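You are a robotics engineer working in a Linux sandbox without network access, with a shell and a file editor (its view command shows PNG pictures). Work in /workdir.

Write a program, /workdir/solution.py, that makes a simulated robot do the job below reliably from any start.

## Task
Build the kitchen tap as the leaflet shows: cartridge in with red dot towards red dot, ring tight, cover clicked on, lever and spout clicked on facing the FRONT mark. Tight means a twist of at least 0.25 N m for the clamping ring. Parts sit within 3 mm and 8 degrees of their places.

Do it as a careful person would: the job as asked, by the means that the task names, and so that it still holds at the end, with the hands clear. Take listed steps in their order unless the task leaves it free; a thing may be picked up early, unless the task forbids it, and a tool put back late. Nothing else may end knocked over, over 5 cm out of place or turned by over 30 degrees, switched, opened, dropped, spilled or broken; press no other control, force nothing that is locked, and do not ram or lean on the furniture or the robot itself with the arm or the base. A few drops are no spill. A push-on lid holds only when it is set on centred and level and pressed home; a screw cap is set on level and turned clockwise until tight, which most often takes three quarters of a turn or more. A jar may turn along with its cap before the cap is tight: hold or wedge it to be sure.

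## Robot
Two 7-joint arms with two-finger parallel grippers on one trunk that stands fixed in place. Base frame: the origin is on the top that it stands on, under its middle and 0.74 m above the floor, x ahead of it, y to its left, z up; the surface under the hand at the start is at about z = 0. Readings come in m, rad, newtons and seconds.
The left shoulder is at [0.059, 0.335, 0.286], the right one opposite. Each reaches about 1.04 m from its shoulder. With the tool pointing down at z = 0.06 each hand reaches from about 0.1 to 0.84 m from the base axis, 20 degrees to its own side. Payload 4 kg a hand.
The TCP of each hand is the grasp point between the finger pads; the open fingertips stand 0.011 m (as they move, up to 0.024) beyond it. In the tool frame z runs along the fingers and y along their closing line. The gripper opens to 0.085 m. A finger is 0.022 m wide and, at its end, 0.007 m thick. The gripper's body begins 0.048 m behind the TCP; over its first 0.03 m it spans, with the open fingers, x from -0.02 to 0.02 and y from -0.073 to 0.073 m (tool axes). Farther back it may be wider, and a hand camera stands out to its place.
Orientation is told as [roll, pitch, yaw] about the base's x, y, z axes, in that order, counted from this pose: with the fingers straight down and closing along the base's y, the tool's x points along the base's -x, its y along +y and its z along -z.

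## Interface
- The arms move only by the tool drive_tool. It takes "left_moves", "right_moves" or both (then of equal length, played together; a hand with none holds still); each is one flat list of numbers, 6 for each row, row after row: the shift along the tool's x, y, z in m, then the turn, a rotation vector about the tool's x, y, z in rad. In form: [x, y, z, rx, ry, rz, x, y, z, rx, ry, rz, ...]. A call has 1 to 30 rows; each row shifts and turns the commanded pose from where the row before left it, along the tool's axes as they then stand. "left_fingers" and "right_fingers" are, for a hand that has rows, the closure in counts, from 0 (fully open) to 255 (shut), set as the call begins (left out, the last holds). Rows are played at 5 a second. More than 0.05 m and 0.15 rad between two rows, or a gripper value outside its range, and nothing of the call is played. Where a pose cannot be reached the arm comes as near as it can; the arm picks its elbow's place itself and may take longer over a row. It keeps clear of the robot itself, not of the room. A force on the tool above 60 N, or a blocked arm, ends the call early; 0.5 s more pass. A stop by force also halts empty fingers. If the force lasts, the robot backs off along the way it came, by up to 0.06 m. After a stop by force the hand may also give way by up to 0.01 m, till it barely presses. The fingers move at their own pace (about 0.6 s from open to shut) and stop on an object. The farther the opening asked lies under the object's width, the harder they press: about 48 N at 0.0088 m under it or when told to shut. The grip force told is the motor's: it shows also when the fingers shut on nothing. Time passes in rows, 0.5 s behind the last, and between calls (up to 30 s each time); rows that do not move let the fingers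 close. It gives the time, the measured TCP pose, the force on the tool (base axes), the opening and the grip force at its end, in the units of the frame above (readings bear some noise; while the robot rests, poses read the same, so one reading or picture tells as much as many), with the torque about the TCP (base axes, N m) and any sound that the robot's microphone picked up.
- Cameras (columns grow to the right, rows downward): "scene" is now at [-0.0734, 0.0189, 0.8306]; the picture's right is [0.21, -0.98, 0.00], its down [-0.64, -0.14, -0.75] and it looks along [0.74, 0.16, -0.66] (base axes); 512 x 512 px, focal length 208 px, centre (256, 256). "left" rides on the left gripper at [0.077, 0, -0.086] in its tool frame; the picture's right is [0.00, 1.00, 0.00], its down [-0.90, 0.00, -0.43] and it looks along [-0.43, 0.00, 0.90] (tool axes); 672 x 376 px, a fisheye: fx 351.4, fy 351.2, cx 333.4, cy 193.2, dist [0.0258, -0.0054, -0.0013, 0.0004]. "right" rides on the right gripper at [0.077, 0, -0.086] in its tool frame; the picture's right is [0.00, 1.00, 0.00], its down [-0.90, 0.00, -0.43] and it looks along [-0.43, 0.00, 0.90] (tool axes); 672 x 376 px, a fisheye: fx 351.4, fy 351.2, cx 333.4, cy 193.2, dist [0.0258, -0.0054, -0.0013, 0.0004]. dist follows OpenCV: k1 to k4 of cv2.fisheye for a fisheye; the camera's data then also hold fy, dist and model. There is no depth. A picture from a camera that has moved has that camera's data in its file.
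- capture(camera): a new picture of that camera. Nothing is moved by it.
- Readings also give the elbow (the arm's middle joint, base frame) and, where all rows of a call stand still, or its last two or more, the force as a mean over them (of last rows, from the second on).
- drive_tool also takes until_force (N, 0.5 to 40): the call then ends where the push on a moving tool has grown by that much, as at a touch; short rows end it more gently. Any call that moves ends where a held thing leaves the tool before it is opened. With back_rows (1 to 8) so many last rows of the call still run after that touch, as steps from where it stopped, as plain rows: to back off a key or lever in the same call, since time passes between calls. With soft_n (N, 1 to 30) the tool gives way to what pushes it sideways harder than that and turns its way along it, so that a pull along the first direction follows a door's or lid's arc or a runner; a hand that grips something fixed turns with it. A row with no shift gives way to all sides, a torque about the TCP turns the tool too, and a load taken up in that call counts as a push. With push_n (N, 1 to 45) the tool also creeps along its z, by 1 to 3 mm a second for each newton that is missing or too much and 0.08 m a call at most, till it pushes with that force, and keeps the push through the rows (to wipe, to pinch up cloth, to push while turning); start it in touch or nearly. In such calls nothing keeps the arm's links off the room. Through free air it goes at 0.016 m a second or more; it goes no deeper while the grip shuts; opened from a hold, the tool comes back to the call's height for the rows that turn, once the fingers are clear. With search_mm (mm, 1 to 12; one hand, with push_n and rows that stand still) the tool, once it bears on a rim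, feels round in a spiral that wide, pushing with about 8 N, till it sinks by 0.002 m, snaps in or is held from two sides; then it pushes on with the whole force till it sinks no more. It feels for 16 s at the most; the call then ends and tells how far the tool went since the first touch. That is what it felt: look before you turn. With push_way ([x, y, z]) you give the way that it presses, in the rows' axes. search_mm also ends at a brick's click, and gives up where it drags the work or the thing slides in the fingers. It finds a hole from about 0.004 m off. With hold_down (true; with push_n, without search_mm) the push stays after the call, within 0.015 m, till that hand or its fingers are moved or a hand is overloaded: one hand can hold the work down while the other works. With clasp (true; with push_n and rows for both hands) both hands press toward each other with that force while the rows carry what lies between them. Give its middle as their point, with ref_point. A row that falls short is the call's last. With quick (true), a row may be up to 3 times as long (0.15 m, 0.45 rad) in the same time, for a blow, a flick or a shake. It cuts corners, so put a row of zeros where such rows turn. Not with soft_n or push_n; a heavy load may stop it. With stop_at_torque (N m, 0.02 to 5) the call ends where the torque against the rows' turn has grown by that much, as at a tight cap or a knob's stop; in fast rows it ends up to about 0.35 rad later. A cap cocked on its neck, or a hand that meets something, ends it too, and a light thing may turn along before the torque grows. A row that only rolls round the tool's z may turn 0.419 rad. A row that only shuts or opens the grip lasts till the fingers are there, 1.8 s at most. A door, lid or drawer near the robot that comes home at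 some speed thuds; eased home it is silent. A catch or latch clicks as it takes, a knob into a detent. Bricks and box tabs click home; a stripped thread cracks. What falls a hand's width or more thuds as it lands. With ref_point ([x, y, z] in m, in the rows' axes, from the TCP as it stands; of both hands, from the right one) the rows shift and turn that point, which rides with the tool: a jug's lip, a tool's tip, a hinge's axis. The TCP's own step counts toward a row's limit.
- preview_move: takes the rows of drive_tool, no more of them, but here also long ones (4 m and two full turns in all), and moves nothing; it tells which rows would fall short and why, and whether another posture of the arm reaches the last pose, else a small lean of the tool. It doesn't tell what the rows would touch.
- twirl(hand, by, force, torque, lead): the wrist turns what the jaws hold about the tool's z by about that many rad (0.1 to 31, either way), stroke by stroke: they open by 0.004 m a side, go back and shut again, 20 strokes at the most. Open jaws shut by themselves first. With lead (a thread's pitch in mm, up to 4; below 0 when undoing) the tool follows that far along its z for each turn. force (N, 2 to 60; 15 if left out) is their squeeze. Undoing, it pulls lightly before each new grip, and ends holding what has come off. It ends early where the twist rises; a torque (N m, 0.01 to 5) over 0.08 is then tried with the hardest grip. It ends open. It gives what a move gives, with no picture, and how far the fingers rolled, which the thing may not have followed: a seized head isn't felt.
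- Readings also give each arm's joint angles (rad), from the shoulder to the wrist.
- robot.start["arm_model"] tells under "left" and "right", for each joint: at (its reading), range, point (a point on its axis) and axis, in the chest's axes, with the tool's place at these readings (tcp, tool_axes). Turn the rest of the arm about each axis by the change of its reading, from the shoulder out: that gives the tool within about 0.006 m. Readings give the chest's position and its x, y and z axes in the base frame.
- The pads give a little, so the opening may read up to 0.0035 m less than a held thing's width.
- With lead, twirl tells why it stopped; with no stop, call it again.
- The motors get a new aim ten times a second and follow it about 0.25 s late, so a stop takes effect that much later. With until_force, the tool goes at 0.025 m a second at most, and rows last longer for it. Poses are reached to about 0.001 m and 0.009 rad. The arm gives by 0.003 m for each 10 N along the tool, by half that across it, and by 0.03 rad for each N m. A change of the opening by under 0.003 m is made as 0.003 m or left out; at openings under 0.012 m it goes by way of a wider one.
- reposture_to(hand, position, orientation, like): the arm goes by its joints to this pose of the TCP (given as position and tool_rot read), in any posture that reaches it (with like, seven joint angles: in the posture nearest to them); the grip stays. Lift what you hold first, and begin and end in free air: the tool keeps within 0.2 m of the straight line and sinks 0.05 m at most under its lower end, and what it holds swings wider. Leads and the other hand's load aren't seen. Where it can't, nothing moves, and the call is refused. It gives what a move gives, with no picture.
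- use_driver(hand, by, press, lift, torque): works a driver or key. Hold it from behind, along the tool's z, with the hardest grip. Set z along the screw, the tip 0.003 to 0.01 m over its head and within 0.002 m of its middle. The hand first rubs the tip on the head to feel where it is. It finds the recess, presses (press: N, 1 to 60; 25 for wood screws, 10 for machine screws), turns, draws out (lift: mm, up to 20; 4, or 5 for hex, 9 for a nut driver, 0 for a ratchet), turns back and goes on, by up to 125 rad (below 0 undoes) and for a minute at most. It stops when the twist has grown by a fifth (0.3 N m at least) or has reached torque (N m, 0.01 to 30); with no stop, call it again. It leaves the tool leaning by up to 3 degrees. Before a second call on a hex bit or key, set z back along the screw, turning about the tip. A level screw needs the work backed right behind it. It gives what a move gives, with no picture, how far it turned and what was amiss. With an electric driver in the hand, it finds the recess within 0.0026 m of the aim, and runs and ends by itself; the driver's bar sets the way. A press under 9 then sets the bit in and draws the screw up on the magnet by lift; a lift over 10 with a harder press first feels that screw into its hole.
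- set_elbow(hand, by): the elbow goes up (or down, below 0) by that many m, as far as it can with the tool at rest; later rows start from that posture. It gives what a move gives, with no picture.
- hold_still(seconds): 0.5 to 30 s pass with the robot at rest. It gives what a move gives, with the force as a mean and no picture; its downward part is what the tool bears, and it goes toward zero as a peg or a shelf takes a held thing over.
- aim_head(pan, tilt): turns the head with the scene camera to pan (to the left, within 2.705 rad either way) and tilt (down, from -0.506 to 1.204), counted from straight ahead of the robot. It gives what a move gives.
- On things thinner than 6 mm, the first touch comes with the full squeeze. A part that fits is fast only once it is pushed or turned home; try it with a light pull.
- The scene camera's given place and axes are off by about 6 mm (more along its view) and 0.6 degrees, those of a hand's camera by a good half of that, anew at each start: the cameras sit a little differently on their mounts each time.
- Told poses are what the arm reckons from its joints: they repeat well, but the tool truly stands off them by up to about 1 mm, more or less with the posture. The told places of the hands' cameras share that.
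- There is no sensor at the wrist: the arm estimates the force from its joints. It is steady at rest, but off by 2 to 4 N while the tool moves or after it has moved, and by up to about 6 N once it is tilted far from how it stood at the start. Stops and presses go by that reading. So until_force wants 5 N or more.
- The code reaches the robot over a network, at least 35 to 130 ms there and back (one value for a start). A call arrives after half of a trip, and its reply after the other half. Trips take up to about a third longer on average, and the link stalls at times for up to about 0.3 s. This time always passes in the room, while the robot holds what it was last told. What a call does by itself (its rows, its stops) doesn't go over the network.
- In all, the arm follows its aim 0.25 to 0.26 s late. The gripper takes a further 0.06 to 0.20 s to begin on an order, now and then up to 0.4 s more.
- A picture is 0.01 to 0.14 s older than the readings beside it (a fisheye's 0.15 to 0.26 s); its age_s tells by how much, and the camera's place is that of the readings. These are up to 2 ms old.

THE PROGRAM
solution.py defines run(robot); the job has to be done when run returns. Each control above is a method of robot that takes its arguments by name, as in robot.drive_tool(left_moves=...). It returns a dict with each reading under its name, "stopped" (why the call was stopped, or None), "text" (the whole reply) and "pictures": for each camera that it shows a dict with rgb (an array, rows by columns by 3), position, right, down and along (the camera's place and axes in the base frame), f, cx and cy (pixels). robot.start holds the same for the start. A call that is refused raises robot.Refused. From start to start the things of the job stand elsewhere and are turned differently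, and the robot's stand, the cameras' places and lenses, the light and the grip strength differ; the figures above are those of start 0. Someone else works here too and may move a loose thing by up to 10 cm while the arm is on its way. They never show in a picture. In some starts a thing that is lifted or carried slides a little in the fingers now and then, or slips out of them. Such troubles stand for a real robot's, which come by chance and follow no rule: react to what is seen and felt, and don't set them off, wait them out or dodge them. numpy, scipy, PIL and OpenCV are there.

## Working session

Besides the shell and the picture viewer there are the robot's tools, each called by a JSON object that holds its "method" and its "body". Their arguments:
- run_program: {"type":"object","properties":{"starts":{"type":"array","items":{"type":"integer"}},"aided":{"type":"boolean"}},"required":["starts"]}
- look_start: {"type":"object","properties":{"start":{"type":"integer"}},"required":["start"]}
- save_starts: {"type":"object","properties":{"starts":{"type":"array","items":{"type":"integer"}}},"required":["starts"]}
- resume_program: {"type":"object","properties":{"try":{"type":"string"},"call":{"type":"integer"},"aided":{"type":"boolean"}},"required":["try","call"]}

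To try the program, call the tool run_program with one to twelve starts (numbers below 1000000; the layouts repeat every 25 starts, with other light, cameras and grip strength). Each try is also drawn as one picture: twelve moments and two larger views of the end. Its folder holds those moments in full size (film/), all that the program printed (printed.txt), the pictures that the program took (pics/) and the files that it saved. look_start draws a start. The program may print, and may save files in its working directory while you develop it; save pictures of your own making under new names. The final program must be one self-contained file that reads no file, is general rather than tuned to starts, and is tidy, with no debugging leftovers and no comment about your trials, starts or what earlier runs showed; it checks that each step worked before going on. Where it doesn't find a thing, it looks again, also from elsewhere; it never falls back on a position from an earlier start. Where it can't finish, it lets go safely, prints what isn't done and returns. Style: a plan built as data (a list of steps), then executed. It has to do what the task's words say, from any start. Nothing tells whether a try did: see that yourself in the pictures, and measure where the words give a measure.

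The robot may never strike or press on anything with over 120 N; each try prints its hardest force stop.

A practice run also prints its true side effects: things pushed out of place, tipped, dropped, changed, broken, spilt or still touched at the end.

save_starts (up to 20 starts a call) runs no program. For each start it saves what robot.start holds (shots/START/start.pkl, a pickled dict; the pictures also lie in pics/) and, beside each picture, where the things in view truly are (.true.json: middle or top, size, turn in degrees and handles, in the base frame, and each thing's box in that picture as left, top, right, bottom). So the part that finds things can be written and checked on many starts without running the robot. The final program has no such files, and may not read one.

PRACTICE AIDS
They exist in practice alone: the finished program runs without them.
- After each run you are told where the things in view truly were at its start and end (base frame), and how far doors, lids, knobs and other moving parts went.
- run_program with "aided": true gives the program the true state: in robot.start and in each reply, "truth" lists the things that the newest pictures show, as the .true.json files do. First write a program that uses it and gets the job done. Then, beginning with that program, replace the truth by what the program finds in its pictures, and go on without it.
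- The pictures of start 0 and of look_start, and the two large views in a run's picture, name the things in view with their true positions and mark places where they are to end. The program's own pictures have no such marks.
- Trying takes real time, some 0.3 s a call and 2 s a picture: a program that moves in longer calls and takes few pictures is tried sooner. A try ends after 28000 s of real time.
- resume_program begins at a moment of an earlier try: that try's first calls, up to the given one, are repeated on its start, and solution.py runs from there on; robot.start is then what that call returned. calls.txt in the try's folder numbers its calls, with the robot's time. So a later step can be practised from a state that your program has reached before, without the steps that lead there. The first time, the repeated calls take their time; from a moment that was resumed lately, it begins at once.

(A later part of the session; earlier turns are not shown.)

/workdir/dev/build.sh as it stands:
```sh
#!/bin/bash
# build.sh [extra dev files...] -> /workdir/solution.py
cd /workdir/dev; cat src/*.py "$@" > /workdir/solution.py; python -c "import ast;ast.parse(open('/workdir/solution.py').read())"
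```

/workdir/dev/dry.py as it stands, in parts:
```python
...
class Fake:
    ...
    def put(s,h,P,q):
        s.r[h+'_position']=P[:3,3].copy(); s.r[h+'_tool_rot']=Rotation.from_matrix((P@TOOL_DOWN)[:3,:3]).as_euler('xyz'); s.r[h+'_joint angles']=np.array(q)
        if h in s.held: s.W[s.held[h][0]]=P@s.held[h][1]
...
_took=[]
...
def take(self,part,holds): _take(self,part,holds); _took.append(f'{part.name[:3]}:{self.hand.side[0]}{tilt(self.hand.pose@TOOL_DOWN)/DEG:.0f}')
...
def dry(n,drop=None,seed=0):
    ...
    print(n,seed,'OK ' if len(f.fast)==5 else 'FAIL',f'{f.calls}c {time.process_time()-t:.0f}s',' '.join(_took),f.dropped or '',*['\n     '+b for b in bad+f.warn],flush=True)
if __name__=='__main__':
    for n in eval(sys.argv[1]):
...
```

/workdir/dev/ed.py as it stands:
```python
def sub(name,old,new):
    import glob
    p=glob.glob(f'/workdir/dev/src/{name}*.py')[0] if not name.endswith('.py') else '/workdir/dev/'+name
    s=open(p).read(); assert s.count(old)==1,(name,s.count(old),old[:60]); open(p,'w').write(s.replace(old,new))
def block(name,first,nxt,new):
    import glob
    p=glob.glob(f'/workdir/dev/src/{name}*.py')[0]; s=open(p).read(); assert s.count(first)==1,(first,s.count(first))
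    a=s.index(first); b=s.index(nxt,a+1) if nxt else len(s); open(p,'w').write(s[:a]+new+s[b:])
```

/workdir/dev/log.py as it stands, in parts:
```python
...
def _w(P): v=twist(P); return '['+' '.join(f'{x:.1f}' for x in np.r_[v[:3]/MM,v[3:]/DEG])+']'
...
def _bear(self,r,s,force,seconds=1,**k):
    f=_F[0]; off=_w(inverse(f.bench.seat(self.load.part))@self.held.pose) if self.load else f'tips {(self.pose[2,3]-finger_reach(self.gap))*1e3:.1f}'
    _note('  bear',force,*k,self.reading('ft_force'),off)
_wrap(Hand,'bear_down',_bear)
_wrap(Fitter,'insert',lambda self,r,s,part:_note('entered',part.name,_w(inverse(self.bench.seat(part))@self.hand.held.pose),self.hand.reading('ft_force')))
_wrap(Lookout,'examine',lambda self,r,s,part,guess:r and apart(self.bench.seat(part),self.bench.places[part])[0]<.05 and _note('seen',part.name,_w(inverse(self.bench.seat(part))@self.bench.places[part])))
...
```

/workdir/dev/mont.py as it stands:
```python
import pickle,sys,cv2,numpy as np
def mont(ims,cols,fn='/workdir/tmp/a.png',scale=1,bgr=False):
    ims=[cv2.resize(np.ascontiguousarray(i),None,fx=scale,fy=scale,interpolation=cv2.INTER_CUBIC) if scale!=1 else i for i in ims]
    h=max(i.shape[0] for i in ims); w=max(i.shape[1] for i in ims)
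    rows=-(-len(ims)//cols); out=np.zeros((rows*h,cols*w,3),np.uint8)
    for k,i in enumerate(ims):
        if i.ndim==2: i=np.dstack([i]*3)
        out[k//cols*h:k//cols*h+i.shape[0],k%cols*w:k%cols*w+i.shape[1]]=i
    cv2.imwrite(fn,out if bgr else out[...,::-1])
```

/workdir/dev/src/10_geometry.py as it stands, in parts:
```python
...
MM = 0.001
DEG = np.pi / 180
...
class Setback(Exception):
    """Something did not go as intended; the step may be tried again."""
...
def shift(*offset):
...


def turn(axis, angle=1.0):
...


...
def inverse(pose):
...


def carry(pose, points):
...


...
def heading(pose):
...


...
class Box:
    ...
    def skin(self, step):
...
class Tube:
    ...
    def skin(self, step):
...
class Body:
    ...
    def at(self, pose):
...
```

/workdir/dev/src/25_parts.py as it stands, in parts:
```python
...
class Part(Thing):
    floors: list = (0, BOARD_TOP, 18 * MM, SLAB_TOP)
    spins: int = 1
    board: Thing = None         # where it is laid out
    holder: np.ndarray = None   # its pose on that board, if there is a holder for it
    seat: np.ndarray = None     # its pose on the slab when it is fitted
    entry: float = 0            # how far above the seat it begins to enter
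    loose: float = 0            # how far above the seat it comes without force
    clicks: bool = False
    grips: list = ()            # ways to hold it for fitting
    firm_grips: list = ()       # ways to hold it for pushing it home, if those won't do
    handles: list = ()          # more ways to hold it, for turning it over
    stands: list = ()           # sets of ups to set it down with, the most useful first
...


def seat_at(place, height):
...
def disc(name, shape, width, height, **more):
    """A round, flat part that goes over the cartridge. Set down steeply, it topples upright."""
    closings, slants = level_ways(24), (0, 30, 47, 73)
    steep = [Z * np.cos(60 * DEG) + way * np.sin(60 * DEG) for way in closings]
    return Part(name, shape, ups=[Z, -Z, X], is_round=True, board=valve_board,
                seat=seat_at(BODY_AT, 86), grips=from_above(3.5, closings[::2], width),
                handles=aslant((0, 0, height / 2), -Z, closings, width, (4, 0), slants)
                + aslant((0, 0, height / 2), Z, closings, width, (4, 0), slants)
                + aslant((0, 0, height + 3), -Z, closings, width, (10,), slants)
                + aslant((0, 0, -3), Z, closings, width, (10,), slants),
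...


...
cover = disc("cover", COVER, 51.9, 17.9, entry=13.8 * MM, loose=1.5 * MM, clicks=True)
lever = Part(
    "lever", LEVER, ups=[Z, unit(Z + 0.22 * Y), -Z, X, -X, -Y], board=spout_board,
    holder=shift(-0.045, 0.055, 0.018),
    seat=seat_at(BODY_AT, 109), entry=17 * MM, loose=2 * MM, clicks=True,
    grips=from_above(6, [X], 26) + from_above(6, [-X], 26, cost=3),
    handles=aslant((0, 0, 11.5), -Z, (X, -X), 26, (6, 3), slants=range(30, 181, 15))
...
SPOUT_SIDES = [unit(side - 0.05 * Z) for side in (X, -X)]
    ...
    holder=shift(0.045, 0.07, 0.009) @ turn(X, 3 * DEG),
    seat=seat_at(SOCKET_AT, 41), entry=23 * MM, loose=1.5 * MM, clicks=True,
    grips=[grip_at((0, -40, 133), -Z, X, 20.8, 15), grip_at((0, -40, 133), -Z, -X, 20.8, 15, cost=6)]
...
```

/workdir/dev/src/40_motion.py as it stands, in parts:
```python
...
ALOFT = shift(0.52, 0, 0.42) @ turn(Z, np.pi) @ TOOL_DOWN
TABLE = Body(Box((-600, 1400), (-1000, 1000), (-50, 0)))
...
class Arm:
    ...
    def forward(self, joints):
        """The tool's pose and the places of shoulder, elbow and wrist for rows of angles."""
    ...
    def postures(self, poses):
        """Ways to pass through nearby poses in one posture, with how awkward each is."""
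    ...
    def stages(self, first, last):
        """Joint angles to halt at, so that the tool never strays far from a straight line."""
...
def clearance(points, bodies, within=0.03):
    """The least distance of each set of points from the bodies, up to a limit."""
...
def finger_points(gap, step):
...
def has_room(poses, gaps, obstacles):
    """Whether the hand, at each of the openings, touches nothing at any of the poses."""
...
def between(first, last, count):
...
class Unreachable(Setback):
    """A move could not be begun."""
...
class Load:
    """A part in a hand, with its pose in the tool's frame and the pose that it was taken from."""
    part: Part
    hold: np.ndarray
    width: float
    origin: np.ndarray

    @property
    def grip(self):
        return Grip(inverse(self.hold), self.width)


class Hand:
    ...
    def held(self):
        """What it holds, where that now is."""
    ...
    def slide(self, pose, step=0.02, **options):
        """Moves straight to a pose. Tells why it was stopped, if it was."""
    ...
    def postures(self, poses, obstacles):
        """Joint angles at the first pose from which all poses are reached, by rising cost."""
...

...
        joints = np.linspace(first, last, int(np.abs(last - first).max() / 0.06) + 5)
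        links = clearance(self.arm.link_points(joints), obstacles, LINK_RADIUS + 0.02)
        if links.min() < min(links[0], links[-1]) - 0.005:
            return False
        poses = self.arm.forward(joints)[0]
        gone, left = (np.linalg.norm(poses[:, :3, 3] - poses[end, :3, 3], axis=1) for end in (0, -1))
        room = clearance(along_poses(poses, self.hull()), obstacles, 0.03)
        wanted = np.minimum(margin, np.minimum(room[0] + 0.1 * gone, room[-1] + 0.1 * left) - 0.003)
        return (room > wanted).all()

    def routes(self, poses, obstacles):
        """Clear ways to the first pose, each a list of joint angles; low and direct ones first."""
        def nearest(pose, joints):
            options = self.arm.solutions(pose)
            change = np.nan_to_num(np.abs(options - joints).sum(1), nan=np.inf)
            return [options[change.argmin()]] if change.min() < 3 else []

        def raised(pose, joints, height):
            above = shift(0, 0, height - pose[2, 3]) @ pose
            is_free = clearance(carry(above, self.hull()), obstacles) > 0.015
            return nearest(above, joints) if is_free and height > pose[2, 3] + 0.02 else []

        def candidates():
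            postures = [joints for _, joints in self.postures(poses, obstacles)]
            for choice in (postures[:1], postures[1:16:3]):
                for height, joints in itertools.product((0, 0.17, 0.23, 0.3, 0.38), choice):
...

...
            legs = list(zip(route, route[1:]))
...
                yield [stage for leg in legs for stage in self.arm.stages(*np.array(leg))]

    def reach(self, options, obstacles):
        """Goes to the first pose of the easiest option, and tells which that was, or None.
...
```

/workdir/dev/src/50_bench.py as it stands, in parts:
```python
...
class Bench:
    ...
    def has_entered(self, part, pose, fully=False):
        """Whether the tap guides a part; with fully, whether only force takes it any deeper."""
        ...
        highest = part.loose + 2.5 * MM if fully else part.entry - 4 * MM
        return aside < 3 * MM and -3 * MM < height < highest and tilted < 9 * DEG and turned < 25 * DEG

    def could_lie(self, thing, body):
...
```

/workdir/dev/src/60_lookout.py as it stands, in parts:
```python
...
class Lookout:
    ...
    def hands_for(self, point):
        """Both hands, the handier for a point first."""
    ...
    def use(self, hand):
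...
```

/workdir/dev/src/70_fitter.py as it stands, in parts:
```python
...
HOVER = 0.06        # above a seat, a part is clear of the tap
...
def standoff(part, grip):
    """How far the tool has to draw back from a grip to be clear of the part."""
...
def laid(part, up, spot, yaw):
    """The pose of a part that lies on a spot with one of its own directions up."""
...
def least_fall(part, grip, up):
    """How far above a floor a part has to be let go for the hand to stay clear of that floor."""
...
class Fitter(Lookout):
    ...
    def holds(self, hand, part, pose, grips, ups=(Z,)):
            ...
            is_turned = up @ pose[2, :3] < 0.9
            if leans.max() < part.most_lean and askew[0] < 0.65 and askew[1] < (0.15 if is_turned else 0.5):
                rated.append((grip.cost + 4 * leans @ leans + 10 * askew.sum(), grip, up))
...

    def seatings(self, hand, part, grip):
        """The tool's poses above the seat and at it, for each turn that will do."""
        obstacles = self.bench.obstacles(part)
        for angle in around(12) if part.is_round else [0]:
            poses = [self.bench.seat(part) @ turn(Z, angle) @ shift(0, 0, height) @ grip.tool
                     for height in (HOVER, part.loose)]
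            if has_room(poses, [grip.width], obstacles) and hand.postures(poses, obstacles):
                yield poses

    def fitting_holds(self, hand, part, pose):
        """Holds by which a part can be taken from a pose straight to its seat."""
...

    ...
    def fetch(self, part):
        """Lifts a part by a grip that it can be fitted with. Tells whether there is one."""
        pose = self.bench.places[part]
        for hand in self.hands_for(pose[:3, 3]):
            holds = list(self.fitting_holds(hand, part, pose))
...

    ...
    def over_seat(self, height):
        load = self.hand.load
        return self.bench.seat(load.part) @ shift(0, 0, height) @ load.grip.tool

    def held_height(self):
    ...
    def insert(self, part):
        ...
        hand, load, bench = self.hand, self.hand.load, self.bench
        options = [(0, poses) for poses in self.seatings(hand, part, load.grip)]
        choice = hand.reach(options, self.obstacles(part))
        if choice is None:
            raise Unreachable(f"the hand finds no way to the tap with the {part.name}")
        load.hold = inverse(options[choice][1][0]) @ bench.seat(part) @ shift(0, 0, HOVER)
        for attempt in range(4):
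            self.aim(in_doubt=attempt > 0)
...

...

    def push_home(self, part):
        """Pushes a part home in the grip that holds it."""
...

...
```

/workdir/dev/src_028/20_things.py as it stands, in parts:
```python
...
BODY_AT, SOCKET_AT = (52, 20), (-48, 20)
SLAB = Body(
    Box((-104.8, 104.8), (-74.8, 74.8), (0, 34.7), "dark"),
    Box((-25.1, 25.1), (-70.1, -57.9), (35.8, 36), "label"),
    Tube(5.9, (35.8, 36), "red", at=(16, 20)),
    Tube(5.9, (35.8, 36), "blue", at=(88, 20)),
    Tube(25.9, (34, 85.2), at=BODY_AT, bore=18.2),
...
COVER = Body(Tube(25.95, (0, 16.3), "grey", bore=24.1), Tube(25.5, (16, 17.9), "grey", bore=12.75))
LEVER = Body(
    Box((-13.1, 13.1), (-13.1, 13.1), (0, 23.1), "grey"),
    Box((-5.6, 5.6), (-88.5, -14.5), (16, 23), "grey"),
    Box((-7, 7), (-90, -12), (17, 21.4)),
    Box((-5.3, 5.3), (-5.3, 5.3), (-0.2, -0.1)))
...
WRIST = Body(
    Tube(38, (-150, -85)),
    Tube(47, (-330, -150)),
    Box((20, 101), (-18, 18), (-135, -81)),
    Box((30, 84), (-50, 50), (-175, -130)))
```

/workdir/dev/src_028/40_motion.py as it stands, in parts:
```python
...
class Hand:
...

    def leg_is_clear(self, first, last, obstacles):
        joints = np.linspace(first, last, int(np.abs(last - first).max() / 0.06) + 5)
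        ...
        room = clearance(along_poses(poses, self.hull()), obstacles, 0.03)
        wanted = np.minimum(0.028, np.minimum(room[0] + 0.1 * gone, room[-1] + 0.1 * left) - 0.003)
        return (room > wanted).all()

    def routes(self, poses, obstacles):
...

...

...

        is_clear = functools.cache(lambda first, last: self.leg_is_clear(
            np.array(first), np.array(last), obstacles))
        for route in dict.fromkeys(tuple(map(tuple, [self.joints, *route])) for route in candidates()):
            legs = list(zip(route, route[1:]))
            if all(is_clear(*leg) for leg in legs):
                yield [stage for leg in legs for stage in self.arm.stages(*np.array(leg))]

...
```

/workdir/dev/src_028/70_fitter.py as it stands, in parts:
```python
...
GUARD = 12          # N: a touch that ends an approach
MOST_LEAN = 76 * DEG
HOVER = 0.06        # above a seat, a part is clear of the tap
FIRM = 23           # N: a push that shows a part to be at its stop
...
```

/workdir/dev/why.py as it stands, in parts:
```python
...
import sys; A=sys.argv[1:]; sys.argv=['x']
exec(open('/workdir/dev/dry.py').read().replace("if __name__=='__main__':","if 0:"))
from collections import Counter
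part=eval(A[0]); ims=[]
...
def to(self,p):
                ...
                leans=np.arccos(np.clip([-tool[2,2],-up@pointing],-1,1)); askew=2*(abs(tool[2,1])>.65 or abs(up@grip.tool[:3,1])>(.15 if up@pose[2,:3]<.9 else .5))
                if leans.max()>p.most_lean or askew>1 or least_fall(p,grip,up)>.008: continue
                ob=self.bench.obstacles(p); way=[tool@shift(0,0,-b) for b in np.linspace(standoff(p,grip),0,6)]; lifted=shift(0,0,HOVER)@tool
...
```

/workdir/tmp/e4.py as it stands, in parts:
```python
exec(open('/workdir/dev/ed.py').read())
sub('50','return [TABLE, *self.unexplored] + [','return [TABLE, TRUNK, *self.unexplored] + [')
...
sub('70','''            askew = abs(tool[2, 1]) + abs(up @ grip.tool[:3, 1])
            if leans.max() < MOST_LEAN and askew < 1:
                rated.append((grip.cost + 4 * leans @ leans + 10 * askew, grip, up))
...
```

```bash
cd /workdir/dev; export OMP_NUM_THREADS=1; cat > /workdir/tmp/e5.py <<'EOF'
exec(open('/workdir/dev/ed.py').read())
sub('70','MOST_LEAN = 76 * DEG\n','')
sub('70','leans.max() < MOST_LEAN','leans.max() < part.most_lean')
sub('why.py','MOST_LEAN','p.most_lean')
sub('25','''    stands: list = ()           # sets of ups to set it down with, the most useful first
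''','''    stands: list = ()           # sets of ups to set it down with, the most useful first
    most_lean: float = 64 * DEG  # of the hand that takes it or sets it down
''')
sub('25','stands=[[Z], steep, [-Z]], **more)','stands=[[Z], steep, [-Z]], most_lean=76 * DEG, **more)')
sub('40','def leg_is_clear(self, first, last, obstacles):','def leg_is_clear(self, first, last, obstacles, margin):')
sub('40','wanted = np.minimum(0.028, np','wanted = np.minimum(margin, np')
sub('40','''        is_clear = functools.cache(lambda first, last: self.leg_is_clear(
            np.array(first), np.array(last), obstacles))
        for route in dict.fromkeys(tuple(map(tuple, [self.joints, *route])) for route in candidates()):
            legs = list(zip(route, route[1:]))
            if all(is_clear(*leg) for leg in legs):
''','''        is_clear = functools.cache(lambda first, last, margin: self.leg_is_clear(
            np.array(first), np.array(last), obstacles, margin))
        routes = dict.fromkeys(tuple(map(tuple, [self.joints, *route])) for route in candidates())
        for margin, route in itertools.product((0.028, 0.012), routes):
            legs = list(zip(route, route[1:]))
            if all(is_clear(*leg, margin) for leg in legs):
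''')
EOF
python /workdir/tmp/e5.py; (timeout 570 python dry.py "[5,12,14]" lever 1 > /workdir/tmp/d0.txt 2>&1;  timeout 400 python dry.py "range(0,25,2)" cover 1 >> /workdir/tmp/d0.txt 2>&1) & timeout 570 python dry.py "range(25)" spout 1 > /workdir/tmp/d1.txt 2>&1; wait; cat /workdir/tmp/d0.txt /workdir/tmp/d1.txt | grep -v "slipped" | cut -c1-200
```

```text
5 0 OK  170c 18s lev:l2 lev:l30 lev:r45 lev:l12 lever up[1. 0. 0.] (607.9,233.8,22.1) yaw -64.5 tilt 90.0 
12 0 OK  186c 20s lev:l2 lev:l0 lev:l30 lev:r45 lev:r12 lever up[-1. -0. -0.] (521.3,191.4,22.1) yaw 129.8 tilt 90.0 
14 0 OK  191c 18s lev:l2 lev:l0 lev:l30 lev:l30 lev:r12 lever up[-0. -0. -1.] (486.7,31.9,59.1) yaw 0.0 tilt 180.0 
0 0 OK  140c 12s cov:r0 cov:r47 cov:r60 cover up[-0. -0. -1.] (481.2,-233.4,26.9) yaw 0.0 tilt 180.0 
2 0 OK  109c 10s cov:r0 cov:r0 cover up[0. 0. 1.] (233.8,-131.8,9.0) yaw -161.7 tilt 0.0 
4 0 OK  110c 10s cov:r0 cov:r0 cover up[0. 0. 1.] (261.5,-174.7,9.0) yaw 153.8 tilt 0.0 
6 0 OK  108c 11s cov:r0 cov:r0 cover up[0. 0. 1.] (183.4,-94.1,9.0) yaw -13.8 tilt 0.0 
8 0 OK  108c 11s cov:r0 cov:r0 cover up[0. 0. 1.] (261.8,-120.3,9.0) yaw -168.7 tilt 0.0 
10 0 OK  328c 45s cov:r0 cov:l47 cov:l47 cov:l47 cov:l47 cov:l47 cov:l47 cov:r73 cov:r13 cov:r0 cover up[-0. -0. -1.] (163.9,-40.8,26.9) yaw 0.0 tilt 180.0 
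     Setback: there is no place to set the cover down x6
12 0 OK  153c 17s cov:r0 cov:r73 cov:r13 cov:r0 cover up[-0. -0. -1.] (265.5,-190.2,26.9) yaw 0.0 tilt 180.0 
14 0 OK  109c 11s cov:r0 cov:r0 cover up[0. 0. 1.] (251.7,-164.1,9.0) yaw 75.9 tilt 0.0 
16 0 OK  157c 16s cov:r0 cov:r73 cov:r13 cov:r0 cover up[-0. -0. -1.] (431.0,-264.6,26.9) yaw 0.0 tilt 180.0 
18 0 OK  156c 18s cov:r0 cov:r73 cov:r13 cov:r0 cover up[-0. -0. -1.] (254.2,-165.9,26.9) yaw 0.0 tilt 180.0 
20 0 OK  109c 11s cov:r0 cov:r0 cover up[0. 0. 1.] (408.9,-245.8,9.0) yaw 96.8 tilt 0.0 
22 0 OK  108c 11s cov:r0 cov:r0 cover up[0. 0. 1.] (238.0,-129.4,9.0) yaw 68.5 tilt 0.0 
24 0 OK  111c 12s cov:r0 cov:l0 cover up[0. 0. 1.] (229.4,-163.1,9.0) yaw -12.8 tilt 0.0 
```

```bash
cd /workdir/dev; export OMP_NUM_THREADS=1; cat /workdir/tmp/d1.txt; cat > /workdir/tmp/x.py <<'EOF'
import sys,faulthandler; sys.argv=['x']; faulthandler.dump_traceback_later(40,exit=True)
src=open('/workdir/dev/dry.py').read().replace("if __name__=='__main__':","if 0:")
exec(src)
dry(0,spout,0)
EOF
python /workdir/tmp/x.py 2>&1 | cut -c1-200 | head -30
```

```text
Timeout (0:00:40)!
Thread 0x00007f66e42aa780 (most recent call first):
  File "/workdir/dev/src/10_geometry.py", line 142 in distance
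  File "/workdir/dev/src/10_geometry.py", line 342 in nearness
  File "/workdir/dev/src/40_motion.py", line 106 in clearance
  File "/workdir/dev/src/40_motion.py", line 122 in has_room
  File "/workdir/dev/src/70_fitter.py", line 58 in hold_at
  File "/workdir/dev/src/70_fitter.py", line 76 in holds
  File "/workdir/dev/src/70_fitter.py", line 91 in <genexpr>
  File "/workdir/dev/src/70_fitter.py", line 96 in <genexpr>
  File "/workdir/dev/src/70_fitter.py", line 96 in leads_on
  File "/workdir/dev/src/70_fitter.py", line 213 in <genexpr>
  File "/workdir/dev/src/70_fitter.py", line 214 in turn_over
  File "/workdir/dev/src/80_plan.py", line 34 in perform
  File "/workdir/dev/src/80_plan.py", line 49 in persist
  File "/workdir/dev/src/80_plan.py", line 70 in run
  File "<string>", line 142 in dry
  File "/workdir/tmp/x.py", line 4 in <module>
```

```bash
cd /workdir/dev; export OMP_NUM_THREADS=1; cat > /workdir/tmp/x.py <<'EOF'
exec(open('/workdir/dev/lib.py').read())
for name,part,ups in (('spout',spout,SPOUT_SIDES),):
  for up in ups[:1]:
    pose=laid(part,up,np.array([.5,0,0]),0)
    for g in part.grips:
        tool=pose@g.tool; way=[tool@shift(0,0,-b) for b in np.linspace(standoff(part,g),0,6)]
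        lean=np.degrees(np.arccos(-tool[2,2]))
        if lean>76: continue
        seat=part.seat
        print(f'{lean:.0f} camup {tool[2,0]:.2f} fall {least_fall(part,g,Z)*1e3:.0f}','table',has_room([tool],[g.width],[TABLE]),has_room(way,[g.width+.01],[TABLE]),'self',has_room(way,[g.width+.01],[part.shape.at(pose)]),
           'seat',has_room([seat@g.tool],[g.width],[SLAB,LEVER.at(lever.seat),COVER.at(cover.seat)]), (clearance(carry(tool,WRIST.skin(.012)),[TABLE])*1e3).round(), (clearance(carry(tool,finger_points(g.width,.005)),[TABLE])*1e3).round(1))
EOF
python /workdir/tmp/x.py; diff <(sed -n '/^spout = /,/^PARTS/p' src_028/25_parts.py) <(sed -n '/^spout = /,/^PARTS/p' src/25_parts.py)
```

```text
53 camup -0.80 fall 0 table False False self False seat True -3.0 1.2
53 camup -0.80 fall 0 table False False self False seat True -1.0 2.4
43 camup -0.68 fall 0 table True True self True seat True 22.0 2.0
43 camup -0.68 fall 0 table True True self True seat True 24.0 3.5
33 camup -0.54 fall 0 table True True self True seat True 30.0 3.1
33 camup -0.54 fall 0 table True True self True seat True 30.0 4.8
33 camup 0.54 fall 0 table True True self True seat False 30.0 3.1
33 camup 0.54 fall 0 table True True self True seat False 30.0 4.8
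43 camup 0.68 fall 0 table True True self True seat True 30.0 2.0
43 camup 0.68 fall 0 table True True self True seat True 30.0 3.5
53 camup 0.80 fall 0 table True True self False seat True 30.0 1.2
53 camup 0.80 fall 0 table True True self False seat True 30.0 2.4
5,8c5,10
<     grips=from_above(76, [X], 20.8) + from_above(76, [-X], 20.8, cost=3)
<     + aslant((0, 0, 75), -Z, (Y, -Y), 20.8, (4, 2), slants=(40, 50, 60), cost=12),
<     handles=aslant((0, 0, 95), -Z, (Y, -Y), 20.8, (7,), slants=(90,))
<     + aslant((0, -45, 133), Y, (Z, -Z), 20.8, (7,), slants=(90,)),
---
>     grips=[grip_at((0, -40, 133), -Z, X, 20.8, 15), grip_at((0, -40, 133), -Z, -X, 20.8, 15, cost=6)]
>     + aslant((0, 0, 85), -Z, (Y, -Y), 20.8, (4, 2), slants=(40, 50, 60), cost=12),
>     firm_grips=from_above(76, [X], 20.8) + from_above(76, [-X], 20.8, cost=3),
>     handles=[grip for point, along, across in (
>         ((0, 0, 95), Z, Y), ((0, 0, 60), Z, Y), ((0, -45, 133), Y, Z), ((0, -90, 133), Y, Z))
>         for grip in rolled(aslant(point, along, (across, -across), 20.8, (6, 3), (60, 90, 120)), [15])],
```

```bash
cd /workdir/dev; export OMP_NUM_THREADS=1; cat > /workdir/tmp/e6.py <<'EOF'
exec(open('/workdir/dev/ed.py').read())
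sub('25','''    clicks: bool = False
''','''    clicks: bool = False
    swivel: float = 0           # how far it may be turned about the seat as it enters
''')
sub('25','is_round=True, board=valve_board,\n                seat=seat_at(BODY_AT, 86), grips','is_round=True, board=valve_board, swivel=np.pi,\n                seat=seat_at(BODY_AT, 86), grips')
sub('25','entry=23 * MM, loose=1.5 * MM, clicks=True,','entry=23 * MM, loose=1.5 * MM, clicks=True, swivel=np.pi / 2,')
sub('50','''        return aside < 3 * MM and -3 * MM < height < highest and tilted < 9 * DEG and turned < 25 * DEG
''','''        return (aside < 3 * MM and -3 * MM < height < highest and tilted < 9 * DEG
                and turned < part.swivel + 25 * DEG)
''')
sub('40','''    """A part in a hand, with its pose in the tool's frame and the pose that it was taken from."""
    part: Part
    hold: np.ndarray
    width: float
    origin: np.ndarray
''','''    """A part in a hand."""
    part: Part
    hold: np.ndarray        # its pose in the tool's frame
    width: float
    origin: np.ndarray      # the pose that it was taken from
    swivel: float = 0       # the turn about its seat with which it is to enter
''')
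block('70','    def seatings(','    def fitting_holds(','''    def seatings(self, hand, part, grip):
        """Each swivel with which a part can be entered, and the tool's poses above and at the seat."""
        obstacles = self.bench.obstacles(part)
        for swivel in sorted(np.arange(-part.swivel, part.swivel + DEG, 30 * DEG), key=abs):
            poses = [self.bench.seat(part) @ turn(Z, swivel) @ shift(0, 0, height) @ grip.tool
                     for height in (HOVER, part.loose)]
            if has_room(poses, [grip.width], obstacles) and hand.postures(poses, obstacles):
                yield swivel, poses

''')
sub('70','''        return self.bench.seat(load.part) @ shift(0, 0, height) @ load.grip.tool''','''        return self.bench.seat(load.part) @ turn(Z, load.swivel) @ shift(0, 0, height) @ load.grip.tool''')
sub('70','''        options = [(0, poses) for poses in self.seatings(hand, part, load.grip)]
        choice = hand.reach(options, self.obstacles(part))
''','''        seatings = list(self.seatings(hand, part, load.grip))
        choice = hand.reach([(0 if part.is_round else 8 * abs(swivel), poses) for swivel, poses in seatings],
                            self.obstacles(part))
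''')
sub('70','''        load.hold = inverse(options[choice][1][0]) @ bench.seat(part) @ shift(0, 0, HOVER)
''','''        load.swivel = seatings[choice][0]
''')
block('70','        pose = self.bench.places[part]\n        if not self.bench.has_entered','    def push_home(','''        seat, pose = self.bench.seat(part), self.bench.places[part]
        if not self.bench.has_entered(part, pose):
            raise Setback(f"the {part.name} has come out again")
        swivel = heading(inverse(seat) @ pose) * part.is_round
        for hand in self.hands_for(pose[:3, 3]):
            holds = list(itertools.islice(self.holds(hand, part, pose, part.firm_grips or part.grips), 12))
            for hold in holds:
                hold.poses[2:] = between(hold.poses[1], seat @ turn(Z, swivel) @ hold.grip.tool, 2)
            holds = [hold for hold in holds if hand.postures(hold.poses, self.bench.obstacles(part))]
            if holds:
                self.use(hand)
                self.take(part, holds)
                hand.load.swivel = swivel
                hand.slide(self.over_seat(self.held_height()))
                return
        raise Unreachable(f"no hand gets at the {part.name} on the tap")

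''')
sub('log.py','off=_w(inverse(f.bench.seat(self.load.part))@self.held.pose)','off=_w(inverse(f.bench.seat(self.load.part)@turn(Z,self.load.swivel))@self.held.pose)')
sub('log.py',"_w(inverse(self.bench.seat(part))@self.hand.held.pose),self.hand.reading","_w(inverse(self.bench.seat(part)@turn(Z,self.hand.load.swivel))@self.hand.held.pose),f'swivel {self.hand.load.swivel/DEG:.0f}',self.hand.reading")
EOF
python /workdir/tmp/e6.py; timeout 500 python dry.py "range(0,25,2)" spout 1 > /workdir/tmp/d0.txt 2>&1 & timeout 500 python dry.py "range(1,25,2)" spout 1 > /workdir/tmp/d1.txt 2>&1; wait; cat /workdir/tmp/d0.txt /workdir/tmp/d1.txt | grep -v "slipped" | cut -c1-200
```

```text
0 0 OK  128c 14s spo:l3 spo:l43 spo:l0 spout up[ 1.  0. -0.] (340.3,336.5,25.7) yaw 138.1 tilt 92.9 
2 0 OK  126c 12s spo:l3 spo:l43 spo:l0 spout up[-1. -0. -0.] (763.6,338.5,25.6) yaw -116.6 tilt 92.9 
4 0 OK  147c 18s spo:l3 spo:l3 spo:l33 spo:l0 spout up[ 1.  0. -0.] (532.2,190.7,25.7) yaw 146.4 tilt 92.9 
6 0 OK  144c 16s spo:l3 spo:l3 spo:l43 spo:l0 spout up[ 1.  0. -0.] (532.0,136.5,25.7) yaw -158.1 tilt 92.9 
     LIMIT left joint [4] in regrip/let_go
8 0 FAIL 131c 17s spo:l3 spout up[ 1.  0. -0.] (997.9,-127.1,16.7) yaw -8.0 tilt 92.9 
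     Setback: the spout is nowhere to be seen x2 
     NOT done: spout clicked in, facing FRONT
10 0 OK  144c 13s spo:l3 spo:l3 spo:l33 spo:l0 spout up[-1. -0. -0.] (520.3,210.4,25.6) yaw 137.2 tilt 92.9 
12 0 OK  143c 15s spo:l3 spo:l3 spo:l43 spo:l0 spout up[-1. -0. -0.] (595.6,200.8,25.6) yaw 129.8 tilt 92.9 
14 0 FAIL 135c 17s spo:l3 spout up[ 1.  0. -0.] (876.1,-147.1,16.7) yaw 95.2 tilt 92.9 
     Setback: the spout is nowhere to be seen x2 
     NOT done: spout clicked in, facing FRONT
16 0 OK  123c 12s spo:l3 spo:l43 spo:l0 spout up[ 1.  0. -0.] (469.3,241.2,25.7) yaw -68.7 tilt 92.9 
18 0 OK  146c 16s spo:l3 spo:l3 spo:l33 spo:l0 spout up[ 1.  0. -0.] (498.0,101.9,25.7) yaw -157.4 tilt 92.9 
20 0 OK  124c 12s spo:l3 spo:l43 spo:l0 spout up[ 1.  0. -0.] (348.8,385.0,25.7) yaw 96.8 tilt 92.9 
22 0 OK  120c 11s spo:l3 spo:l33 spo:l0 spout up[ 1.  0. -0.] (662.7,161.0,25.7) yaw 60.0 tilt 92.9 
24 0 OK  144c 16s spo:l3 spo:l3 spo:l33 spo:l0 spout up[-1. -0. -0.] (649.2,151.2,25.6) yaw -150.1 tilt 92.9 
1 0 OK  124c 11s spo:l3 spo:l33 spo:l0 spout up[-1. -0. -0.] (631.0,187.8,25.6) yaw -145.4 tilt 92.9 
3 0 OK  148c 18s spo:l3 spo:r3 spo:l33 spo:l0 spout up[-1. -0. -0.] (812.7,66.4,16.6) yaw -89.0 tilt 92.9 
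5 0 OK  146c 15s spo:l3 spo:l3 spo:l33 spo:l0 spout up[ 1.  0. -0.] (381.5,17.4,52.7) yaw -159.6 tilt 92.9 
7 0 OK  121c 12s spo:l3 spo:l33 spo:l0 spout up[-1. -0. -0.] (415.8,162.4,52.6) yaw 8.5 tilt 92.9 
9 0 OK  153c 17s spo:l3 spo:l3 spo:l43 spo:l0 spout up[ 1.  0. -0.] (600.1,279.7,25.7) yaw 179.2 tilt 92.9 
11 0 OK  144c 16s spo:l3 spo:l3 spo:l43 spo:l0 spout up[ 1.  0. -0.] (579.5,178.7,25.7) yaw -161.1 tilt 92.9 
13 0 OK  148c 14s spo:l3 spo:l3 spo:l43 spo:l0 spout up[ 1.  0. -0.] (538.0,164.9,25.7) yaw 177.6 tilt 92.9 
15 0 OK  121c 11s spo:l3 spo:l33 spo:l0 spout up[-1. -0. -0.] (669.5,248.3,25.6) yaw -117.0 tilt 92.9 
17 0 OK  141c 16s spo:l3 spo:l3 spo:l33 spo:l0 spout up[ 1.  0. -0.] (563.9,167.1,25.7) yaw 144.3 tilt 92.9 
19 0 OK  146c 15s spo:l3 spo:l3 spo:l33 spo:l0 spout up[ 1.  0. -0.] (407.5,32.4,52.7) yaw 151.2 tilt 92.9 
21 0 OK  143c 16s spo:l3 spo:l3 spo:l33 spo:l0 spout up[-1. -0. -0.] (678.6,190.6,25.6) yaw 130.5 tilt 92.9 
23 0 OK  143c 14s spo:l3 spo:l3 spo:l33 spo:l0 spout up[-1. -0. -0.] (509.7,226.4,25.6) yaw 10.0 tilt 92.9 
```

```bash
cd /workdir/dev; export OMP_NUM_THREADS=1; cat > /workdir/dev/carry.py <<'EOF'
import sys; A=sys.argv[1:]; sys.argv=['x']
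exec(open('/workdir/dev/dry.py').read().replace("if __name__=='__main__':","if 0:"))
_rp=Fake.reposture_to
def rp(s,hand,position,orientation,like):
    if hand in s.held:
        q=np.array(s.r[hand+'_joint angles']); T=s.arm[hand].forward(np.linspace(q,like,12))[0][:,:3,3]
        _took.append(f'[{np.linalg.norm(np.diff(T,axis=0),axis=1).sum()*100:.0f}cm z{T[:,2].max()*100:.0f} q{np.abs(like-q).max():.1f}]')
    return _rp(s,hand,position,orientation,like)
Fake.reposture_to=rp
for n in eval(A[0]): dry(n)
EOF
python carry.py "range(0,13)" > /workdir/tmp/d0.txt 2>&1 & python carry.py "range(13,25)" > /workdir/tmp/d1.txt 2>&1; wait; cat /workdir/tmp/d0.txt /workdir/tmp/d1.txt | sed 's/\] \[/ | /g' | cut -c1-330
```

```text
0 0 OK  254c 20s car:r0 [32cm z20 q1.6] cla:r0 [14cm z23 q0.3 | 21cm z23 q0.5 | 6cm z23 q0.2] cov:r0 [14cm z23 q0.4 | 28cm z24 q1.0 | 6cm z23 q0.2] lev:l17 [7cm z17 q0.2 | 19cm z20 q0.5] spo:l3 [36cm z24 q5.1] spo:l0 
1 0 OK  259c 20s car:r0 [7cm z23 q0.3 | 33cm z24 q1.4 | 3cm z23 q0.1] cla:r0 [14cm z23 q0.7 | 24cm z23 q0.9 | 6cm z23 q0.1] cov:l0 [14cm z23 q0.3 | 31cm z23 q0.5 | 6cm z23 q0.1] lev:l2 [6cm z17 q0.2 | 23cm z20 q1.4] spo:l3 [30cm z24 q1.0] spo:l0 
2 0 OK  257c 19s car:r0 [7cm z23 q0.3 | 38cm z25 q1.3 | 3cm z23 q0.1] cla:r0 [14cm z23 q0.7 | 30cm z23 q1.0 | 6cm z23 q0.1] cov:r0 [14cm z23 q0.7 | 33cm z24 q1.1 | 6cm z23 q0.1] lev:l2 [21cm z20 q0.3] spo:l3 [42cm z38 q0.9 | 14cm z38 q0.4] spo:l0 
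3 0 OK  260c 20s car:r0 [7cm z23 q0.3 | 32cm z24 q1.1 | 3cm z23 q0.1] cla:r0 [14cm z23 q0.4 | 24cm z24 q0.8 | 6cm z23 q0.1] cov:r0 [14cm z23 q0.7 | 28cm z23 q1.0 | 6cm z23 q0.1] lev:l13 [21cm z20 q1.7] spo:l3 [52cm z41 q1.6 | 45cm z41 q1.6] spo:l0 
4 0 OK  259c 20s car:r0 [14cm z30 q0.5 | 16cm z30 q1.8 | 20cm z30 q1.8 | 10cm z30 q0.3] cla:r0 [8cm z17 q0.2 | 27cm z19 q0.9] cov:r0 [14cm z23 q0.7 | 31cm z24 q1.1 | 6cm z23 q0.1] lev:l2 [12cm z23 q0.3 | 18cm z23 q5.2 | 3cm z23 q0.1] spo:l3 [39cm z38 q5.2 | 14cm z38 q0.5] spo:l0 
5 0 OK  257c 20s car:r0 [7cm z23 q0.3 | 33cm z24 q1.2 | 3cm z23 q0.1] cla:r0 [14cm z23 q0.5 | 24cm z24 q0.8 | 6cm z23 q0.1] cov:r0 [14cm z23 q0.7 | 28cm z23 q1.0 | 6cm z23 q0.1] lev:l2 [6cm z17 q0.1 | 22cm z20 q1.3] spo:l3 [33cm z24 q0.9] spo:l0 
6 0 OK  283c 23s car:r28 [30cm z13 q3.3] car:l0 [7cm z23 q0.2 | 32cm z23 q4.3 | 3cm z23 q0.1] cla:r0 [14cm z23 q0.6 | 25cm z23 q1.0 | 6cm z23 q0.1] cov:r0 [14cm z23 q0.6 | 26cm z23 q1.1 | 6cm z23 q0.1] lev:l2 [6cm z17 q0.2 | 23cm z20 q3.9] spo:l3 [30cm z24 q4.1] spo:l0 
7 0 OK  279c 22s car:r0 [24cm z20 q3.2] cla:r0 [14cm z23 q0.5 | 15cm z23 q0.6 | 6cm z23 q0.1] cov:r0 [14cm z23 q0.7 | 20cm z23 q0.8 | 6cm z23 q0.1] lev:l11 [4cm z11 q1.0] lev:l12 [27cm z20 q1.9] spo:l3 [25cm z24 q2.4] spo:l0 
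8 0 OK  266c 21s car:r0 [7cm z23 q0.3 | 41cm z25 q1.5 | 3cm z23 q0.1] cla:r0 [14cm z23 q0.6 | 33cm z23 q1.1 | 6cm z23 q0.1] cov:r0 [14cm z23 q0.6 | 33cm z23 q1.2 | 6cm z23 q0.1] lev:l11 [7cm z17 q0.2 | 14cm z20 q2.3] spo:l3 [49cm z43 q1.4 | 47cm z43 q1.4] spo:l0 
9 0 OK  257c 20s car:r0 [7cm z23 q0.3 | 31cm z24 q1.5 | 3cm z23 q0.1] cla:r0 [14cm z23 q0.6 | 22cm z23 q0.8 | 6cm z23 q0.1] cov:r0 [14cm z23 q0.7 | 27cm z23 q1.0 | 6cm z23 q0.1] lev:l2 [27cm z20 q4.1] spo:l3 [33cm z24 q4.2] spo:l0 
10 0 OK  265c 21s car:l0 [7cm z23 q0.2 | 34cm z23 q0.8 | 3cm z23 q0.1] cla:r0 [14cm z23 q0.6 | 27cm z23 q1.1 | 6cm z23 q0.1] cov:r0 [14cm z23 q0.7 | 30cm z23 q1.0 | 6cm z23 q0.1] lev:l11 [7cm z17 q0.2 | 12cm z20 q1.8] spo:l3 [17cm z38 q0.5 | 35cm z38 q5.2 | 14cm z38 q0.4] spo:l0 
11 0 OK  257c 20s car:r0 [7cm z23 q0.3 | 36cm z25 q1.3 | 3cm z23 q0.1] cla:r0 [14cm z23 q0.7 | 29cm z23 q1.0 | 6cm z23 q0.1] cov:r0 [14cm z23 q0.8 | 36cm z24 q1.1 | 6cm z23 q0.1] lev:l2 [6cm z17 q0.1 | 26cm z20 q1.2] spo:l3 [32cm z24 q1.1] spo:l0 
12 0 OK  258c 19s car:r0 [7cm z23 q0.3 | 37cm z25 q1.3 | 3cm z23 q0.1] cla:r0 [14cm z23 q0.7 | 29cm z23 q1.0 | 6cm z23 q0.1] cov:r0 [14cm z23 q0.8 | 34cm z24 q1.1 | 6cm z23 q0.1] lev:l2 [6cm z17 q0.2 | 18cm z20 q1.2] spo:l3 [28cm z24 q1.0] spo:l0 
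13 0 OK  260c 20s car:r0 [7cm z23 q0.3 | 33cm z24 q1.1 | 3cm z23 q0.1] cla:r0 [14cm z23 q0.4 | 25cm z25 q0.9 | 6cm z23 q0.1] cov:r0 [14cm z23 q0.7 | 30cm z24 q1.0 | 6cm z23 q0.1] lev:l2 [20cm z20 q0.5] spo:l3 [40cm z38 q0.8 | 14cm z38 q0.4] spo:l0 
14 0 OK  265c 22s car:r0 [7cm z23 q0.3 | 38cm z24 q1.4 | 3cm z23 q0.1] cla:r0 [14cm z23 q0.6 | 31cm z23 q1.1 | 6cm z23 q0.1] cov:r0 [14cm z23 q0.6 | 32cm z23 q1.2 | 6cm z23 q0.1] lev:l2 [20cm z20 q0.8] spo:l3 [40cm z38 q1.3 | 14cm z38 q0.4] spo:l0 
15 0 OK  256c 19s car:r0 [7cm z23 q0.3 | 33cm z24 q1.2 | 3cm z23 q0.1] cla:r0 [8cm z17 q0.2 | 25cm z18 q0.9] cov:r0 [14cm z23 q0.7 | 31cm z23 q1.1 | 6cm z23 q0.1] lev:l2 [6cm z17 q0.1 | 20cm z20 q1.1] spo:l3 [30cm z24 q0.9] spo:l0 
16 0 OK  262c 20s car:r0 [7cm z23 q0.2 | 36cm z23 q0.9 | 3cm z23 q0.1] cla:r0 [14cm z23 q0.4 | 27cm z23 q0.7 | 6cm z23 q0.1] cov:r0 [14cm z23 q0.4 | 33cm z24 q0.7 | 6cm z23 q0.1] lev:l2 [20cm z20 q0.6] spo:l3 [9cm z30 q0.2 | 37cm z31 q1.2 | 6cm z30 q0.2] spo:l0 
17 0 OK  281c 22s car:r0 [7cm z23 q0.3 | 33cm z24 q1.1 | 3cm z23 q0.1] cla:r0 [14cm z23 q0.7 | 26cm z23 q0.9 | 6cm z23 q0.1] cov:r0 [14cm z23 q0.7 | 30cm z23 q1.0 | 6cm z23 q0.1] lev:l11 [4cm z11 q0.2] lev:l12 [7cm z17 q0.2 | 16cm z20 q0.5] spo:l3 [29cm z24 q0.7] spo:l0 
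18 0 OK  257c 20s car:r0 [7cm z23 q0.3 | 36cm z24 q1.2 | 3cm z23 q0.1] cla:r0 [8cm z17 q0.2 | 26cm z19 q0.9] cov:r0 [14cm z23 q0.7 | 32cm z24 q1.1 | 6cm z23 q0.1] lev:l11 [7cm z17 q0.2 | 14cm z20 q4.2] spo:l3 [34cm z24 q0.6] spo:l0 
19 0 OK  258c 19s car:r0 [7cm z23 q0.3 | 32cm z24 q1.3 | 3cm z23 q0.1] cla:r0 [14cm z23 q0.7 | 23cm z23 q0.9 | 6cm z23 q0.1] cov:r0 [14cm z23 q0.8 | 32cm z24 q1.1 | 6cm z23 q0.1] lev:l2 [32cm z20 q1.3] spo:l3 [33cm z24 q1.1] spo:l0 
20 0 OK  261c 20s car:r0 [7cm z23 q0.2 | 36cm z23 q0.9 | 3cm z23 q0.1] cla:r0 [14cm z23 q0.3 | 29cm z23 q0.7 | 6cm z23 q0.1] cov:r0 [14cm z23 q0.4 | 33cm z25 q0.9 | 6cm z23 q0.1] lev:l2 [21cm z20 q0.6] spo:l3 [9cm z30 q0.2 | 38cm z31 q1.2 | 6cm z30 q0.2] spo:l0 
21 0 OK  260c 20s car:r0 [7cm z23 q0.3 | 38cm z24 q1.9 | 3cm z23 q0.1] cla:r0 [14cm z23 q0.6 | 28cm z23 q0.9 | 6cm z23 q0.1] cov:r0 [14cm z23 q0.8 | 34cm z24 q1.2 | 6cm z23 q0.1] lev:l2 [24cm z20 q0.5] spo:l3 [9cm z30 q0.3 | 40cm z31 q1.0 | 6cm z30 q0.2] spo:l0 
22 0 OK  262c 20s car:r0 [7cm z23 q0.3 | 29cm z23 q1.3 | 3cm z23 q0.1] cla:r0 [14cm z23 q0.4 | 21cm z24 q0.7 | 6cm z23 q0.1] cov:r0 [14cm z23 q0.8 | 32cm z24 q1.1 | 6cm z23 q0.1] lev:l2 [6cm z17 q0.2 | 27cm z20 q1.1] spo:l3 [34cm z24 q0.9] spo:l0 
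23 0 OK  285c 23s car:r45 [14cm z11 q2.6] car:l0 [7cm z23 q0.2 | 36cm z23 q1.9 | 3cm z23 q0.1] cla:r0 [14cm z23 q0.6 | 23cm z23 q1.0 | 6cm z23 q0.1] cov:r0 [14cm z23 q0.5 | 34cm z23 q1.1 | 6cm z23 q0.1] lev:l2 [6cm z17 q0.1 | 28cm z20 q1.1] spo:l3 [36cm z24 q0.9] spo:l0 
24 0 OK  255c 20s car:r0 [7cm z23 q0.3 | 30cm z24 q1.2 | 3cm z23 q0.1] cla:r0 [14cm z23 q0.4 | 21cm z24 q0.6 | 6cm z23 q0.1] cov:r0 [14cm z23 q0.7 | 24cm z23 q1.0 | 6cm z23 q0.1] lev:l2 [23cm z20 q4.2] spo:l3 [30cm z24 q4.3] spo:l0 
```

```bash
cd /workdir/dev; export OMP_NUM_THREADS=1; cat > /workdir/tmp/e7.py <<'EOF'
exec(open('/workdir/dev/ed.py').read())
block('40','        def candidates():','    def reach(self','''        def over(goals):
            return [raised(self.pose, self.joints, height) + raised(poses[0], joints, height) + [joints]
                    for height, joints in itertools.product((0, 0.17, 0.23, 0.3, 0.38), goals)]

        def kinds():
            goals = [joints for _, joints in self.postures(poses, obstacles)]
            yield over(goals[:1])
            yield over(goals[1:16:3])
            yield [raised(self.pose, self.joints, 0.38) + [aloft] + raised(poses[0], joints, 0.38) + [joints]
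                   for joints in goals[:4:3] for _, aloft in self.postures([ALOFT], obstacles)[:9:2]]

        is_clear = functools.cache(lambda first, last, margin: self.leg_is_clear(
            np.array(first), np.array(last), obstacles, margin))
        for kind in kinds():
            routes = dict.fromkeys(tuple(map(tuple, [self.joints, *route])) for route in kind)
            for margin, route in itertools.product((0.028, 0.015), routes):
                legs = list(zip(route, route[1:]))
                if all(is_clear(*leg, margin) for leg in legs):
                    yield [stage for leg in legs for stage in self.arm.stages(*np.array(leg))]

''')
EOF
python /workdir/tmp/e7.py; python carry.py "[3,8,2,4,10,14]" 2>&1 | sed 's/\] \[/ | /g; s/.*lev:/lev:/' | cut -c1-330 & python dry.py "range(0,25,2)" ring 1 2>&1| grep -v slipped | cut -c1-200 > /workdir/tmp/d0.txt; wait; cat /workdir/tmp/d0.txt; ./build.sh log.py
```

```text
lev:l13 [21cm z20 q1.7] spo:l3 [52cm z41 q1.6 | 45cm z41 q1.6] spo:l0 
lev:l11 [7cm z17 q0.2 | 14cm z20 q2.3] spo:l3 [37cm z38 q5.1 | 14cm z38 q0.4] spo:l0 
lev:l2 [21cm z20 q0.3] spo:l3 [42cm z38 q0.9 | 14cm z38 q0.4] spo:l0 
lev:l2 [12cm z23 q0.3 | 18cm z23 q5.2 | 3cm z23 q0.1] spo:l3 [39cm z38 q5.2 | 14cm z38 q0.5] spo:l0 
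lev:l11 [7cm z17 q0.2 | 12cm z20 q1.8] spo:l3 [17cm z38 q0.5 | 35cm z38 q5.2 | 14cm z38 q0.4] spo:l0 
lev:l2 [20cm z20 q0.8] spo:l3 [40cm z38 q5.1 | 14cm z38 q0.4] spo:l0 
0 0 OK  163c 12s cla:r0 cla:r47 cla:r13 cla:r0 clamping ring up[-0. -0. -1.] (590.2,-195.4,22.8) yaw 0.0 tilt 180.0 
2 0 OK  108c 7s cla:r0 cla:r0 clamping ring up[0. 0. 1.] (319.8,-181.8,8.8) yaw -161.7 tilt 0.0 
4 0 OK  108c 7s cla:r0 cla:r0 clamping ring up[0. 0. 1.] (360.5,-220.7,8.8) yaw 153.8 tilt 0.0 
6 0 OK  109c 7s cla:r0 cla:r0 clamping ring up[0. 0. 1.] (260.4,-135.1,8.8) yaw -13.8 tilt 0.0 
8 0 OK  108c 6s cla:r0 cla:r0 clamping ring up[0. 0. 1.] (353.8,-177.3,8.8) yaw -168.7 tilt 0.0 
10 0 OK  109c 6s cla:r0 cla:r0 clamping ring up[0. 0. 1.] (360.2,-86.2,35.8) yaw 101.3 tilt 0.0 
12 0 OK  141c 9s cla:r0 cla:r73 cla:r60 clamping ring up[-0. -0. -1.] (364.5,-231.2,22.8) yaw 0.0 tilt 180.0 
14 0 OK  109c 7s cla:r0 cla:r0 clamping ring up[0. 0. 1.] (338.7,-205.1,8.8) yaw 75.9 tilt 0.0 
16 0 OK  136c 9s cla:r0 cla:r47 cla:r60 clamping ring up[-0. -0. -1.] (527.0,-214.6,22.8) yaw 0.0 tilt 180.0 
18 0 OK  139c 8s cla:r0 cla:r47 cla:r60 clamping ring up[-0. -0. -1.] (348.2,-189.9,22.8) yaw 0.0 tilt 180.0 
20 0 OK  109c 7s cla:r0 cla:r0 clamping ring up[0. 0. 1.] (525.9,-221.8,8.8) yaw 96.8 tilt 0.0 
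22 0 OK  108c 7s cla:r0 cla:r0 clamping ring up[0. 0. 1.] (355.0,-140.4,8.8) yaw 68.5 tilt 0.0 
24 0 OK  131c 9s cla:r0 cla:r43 cla:r0 clamping ring up[1. 0. 0.] (344.7,-177.8,32.0) yaw -100.5 tilt 90.0 
```

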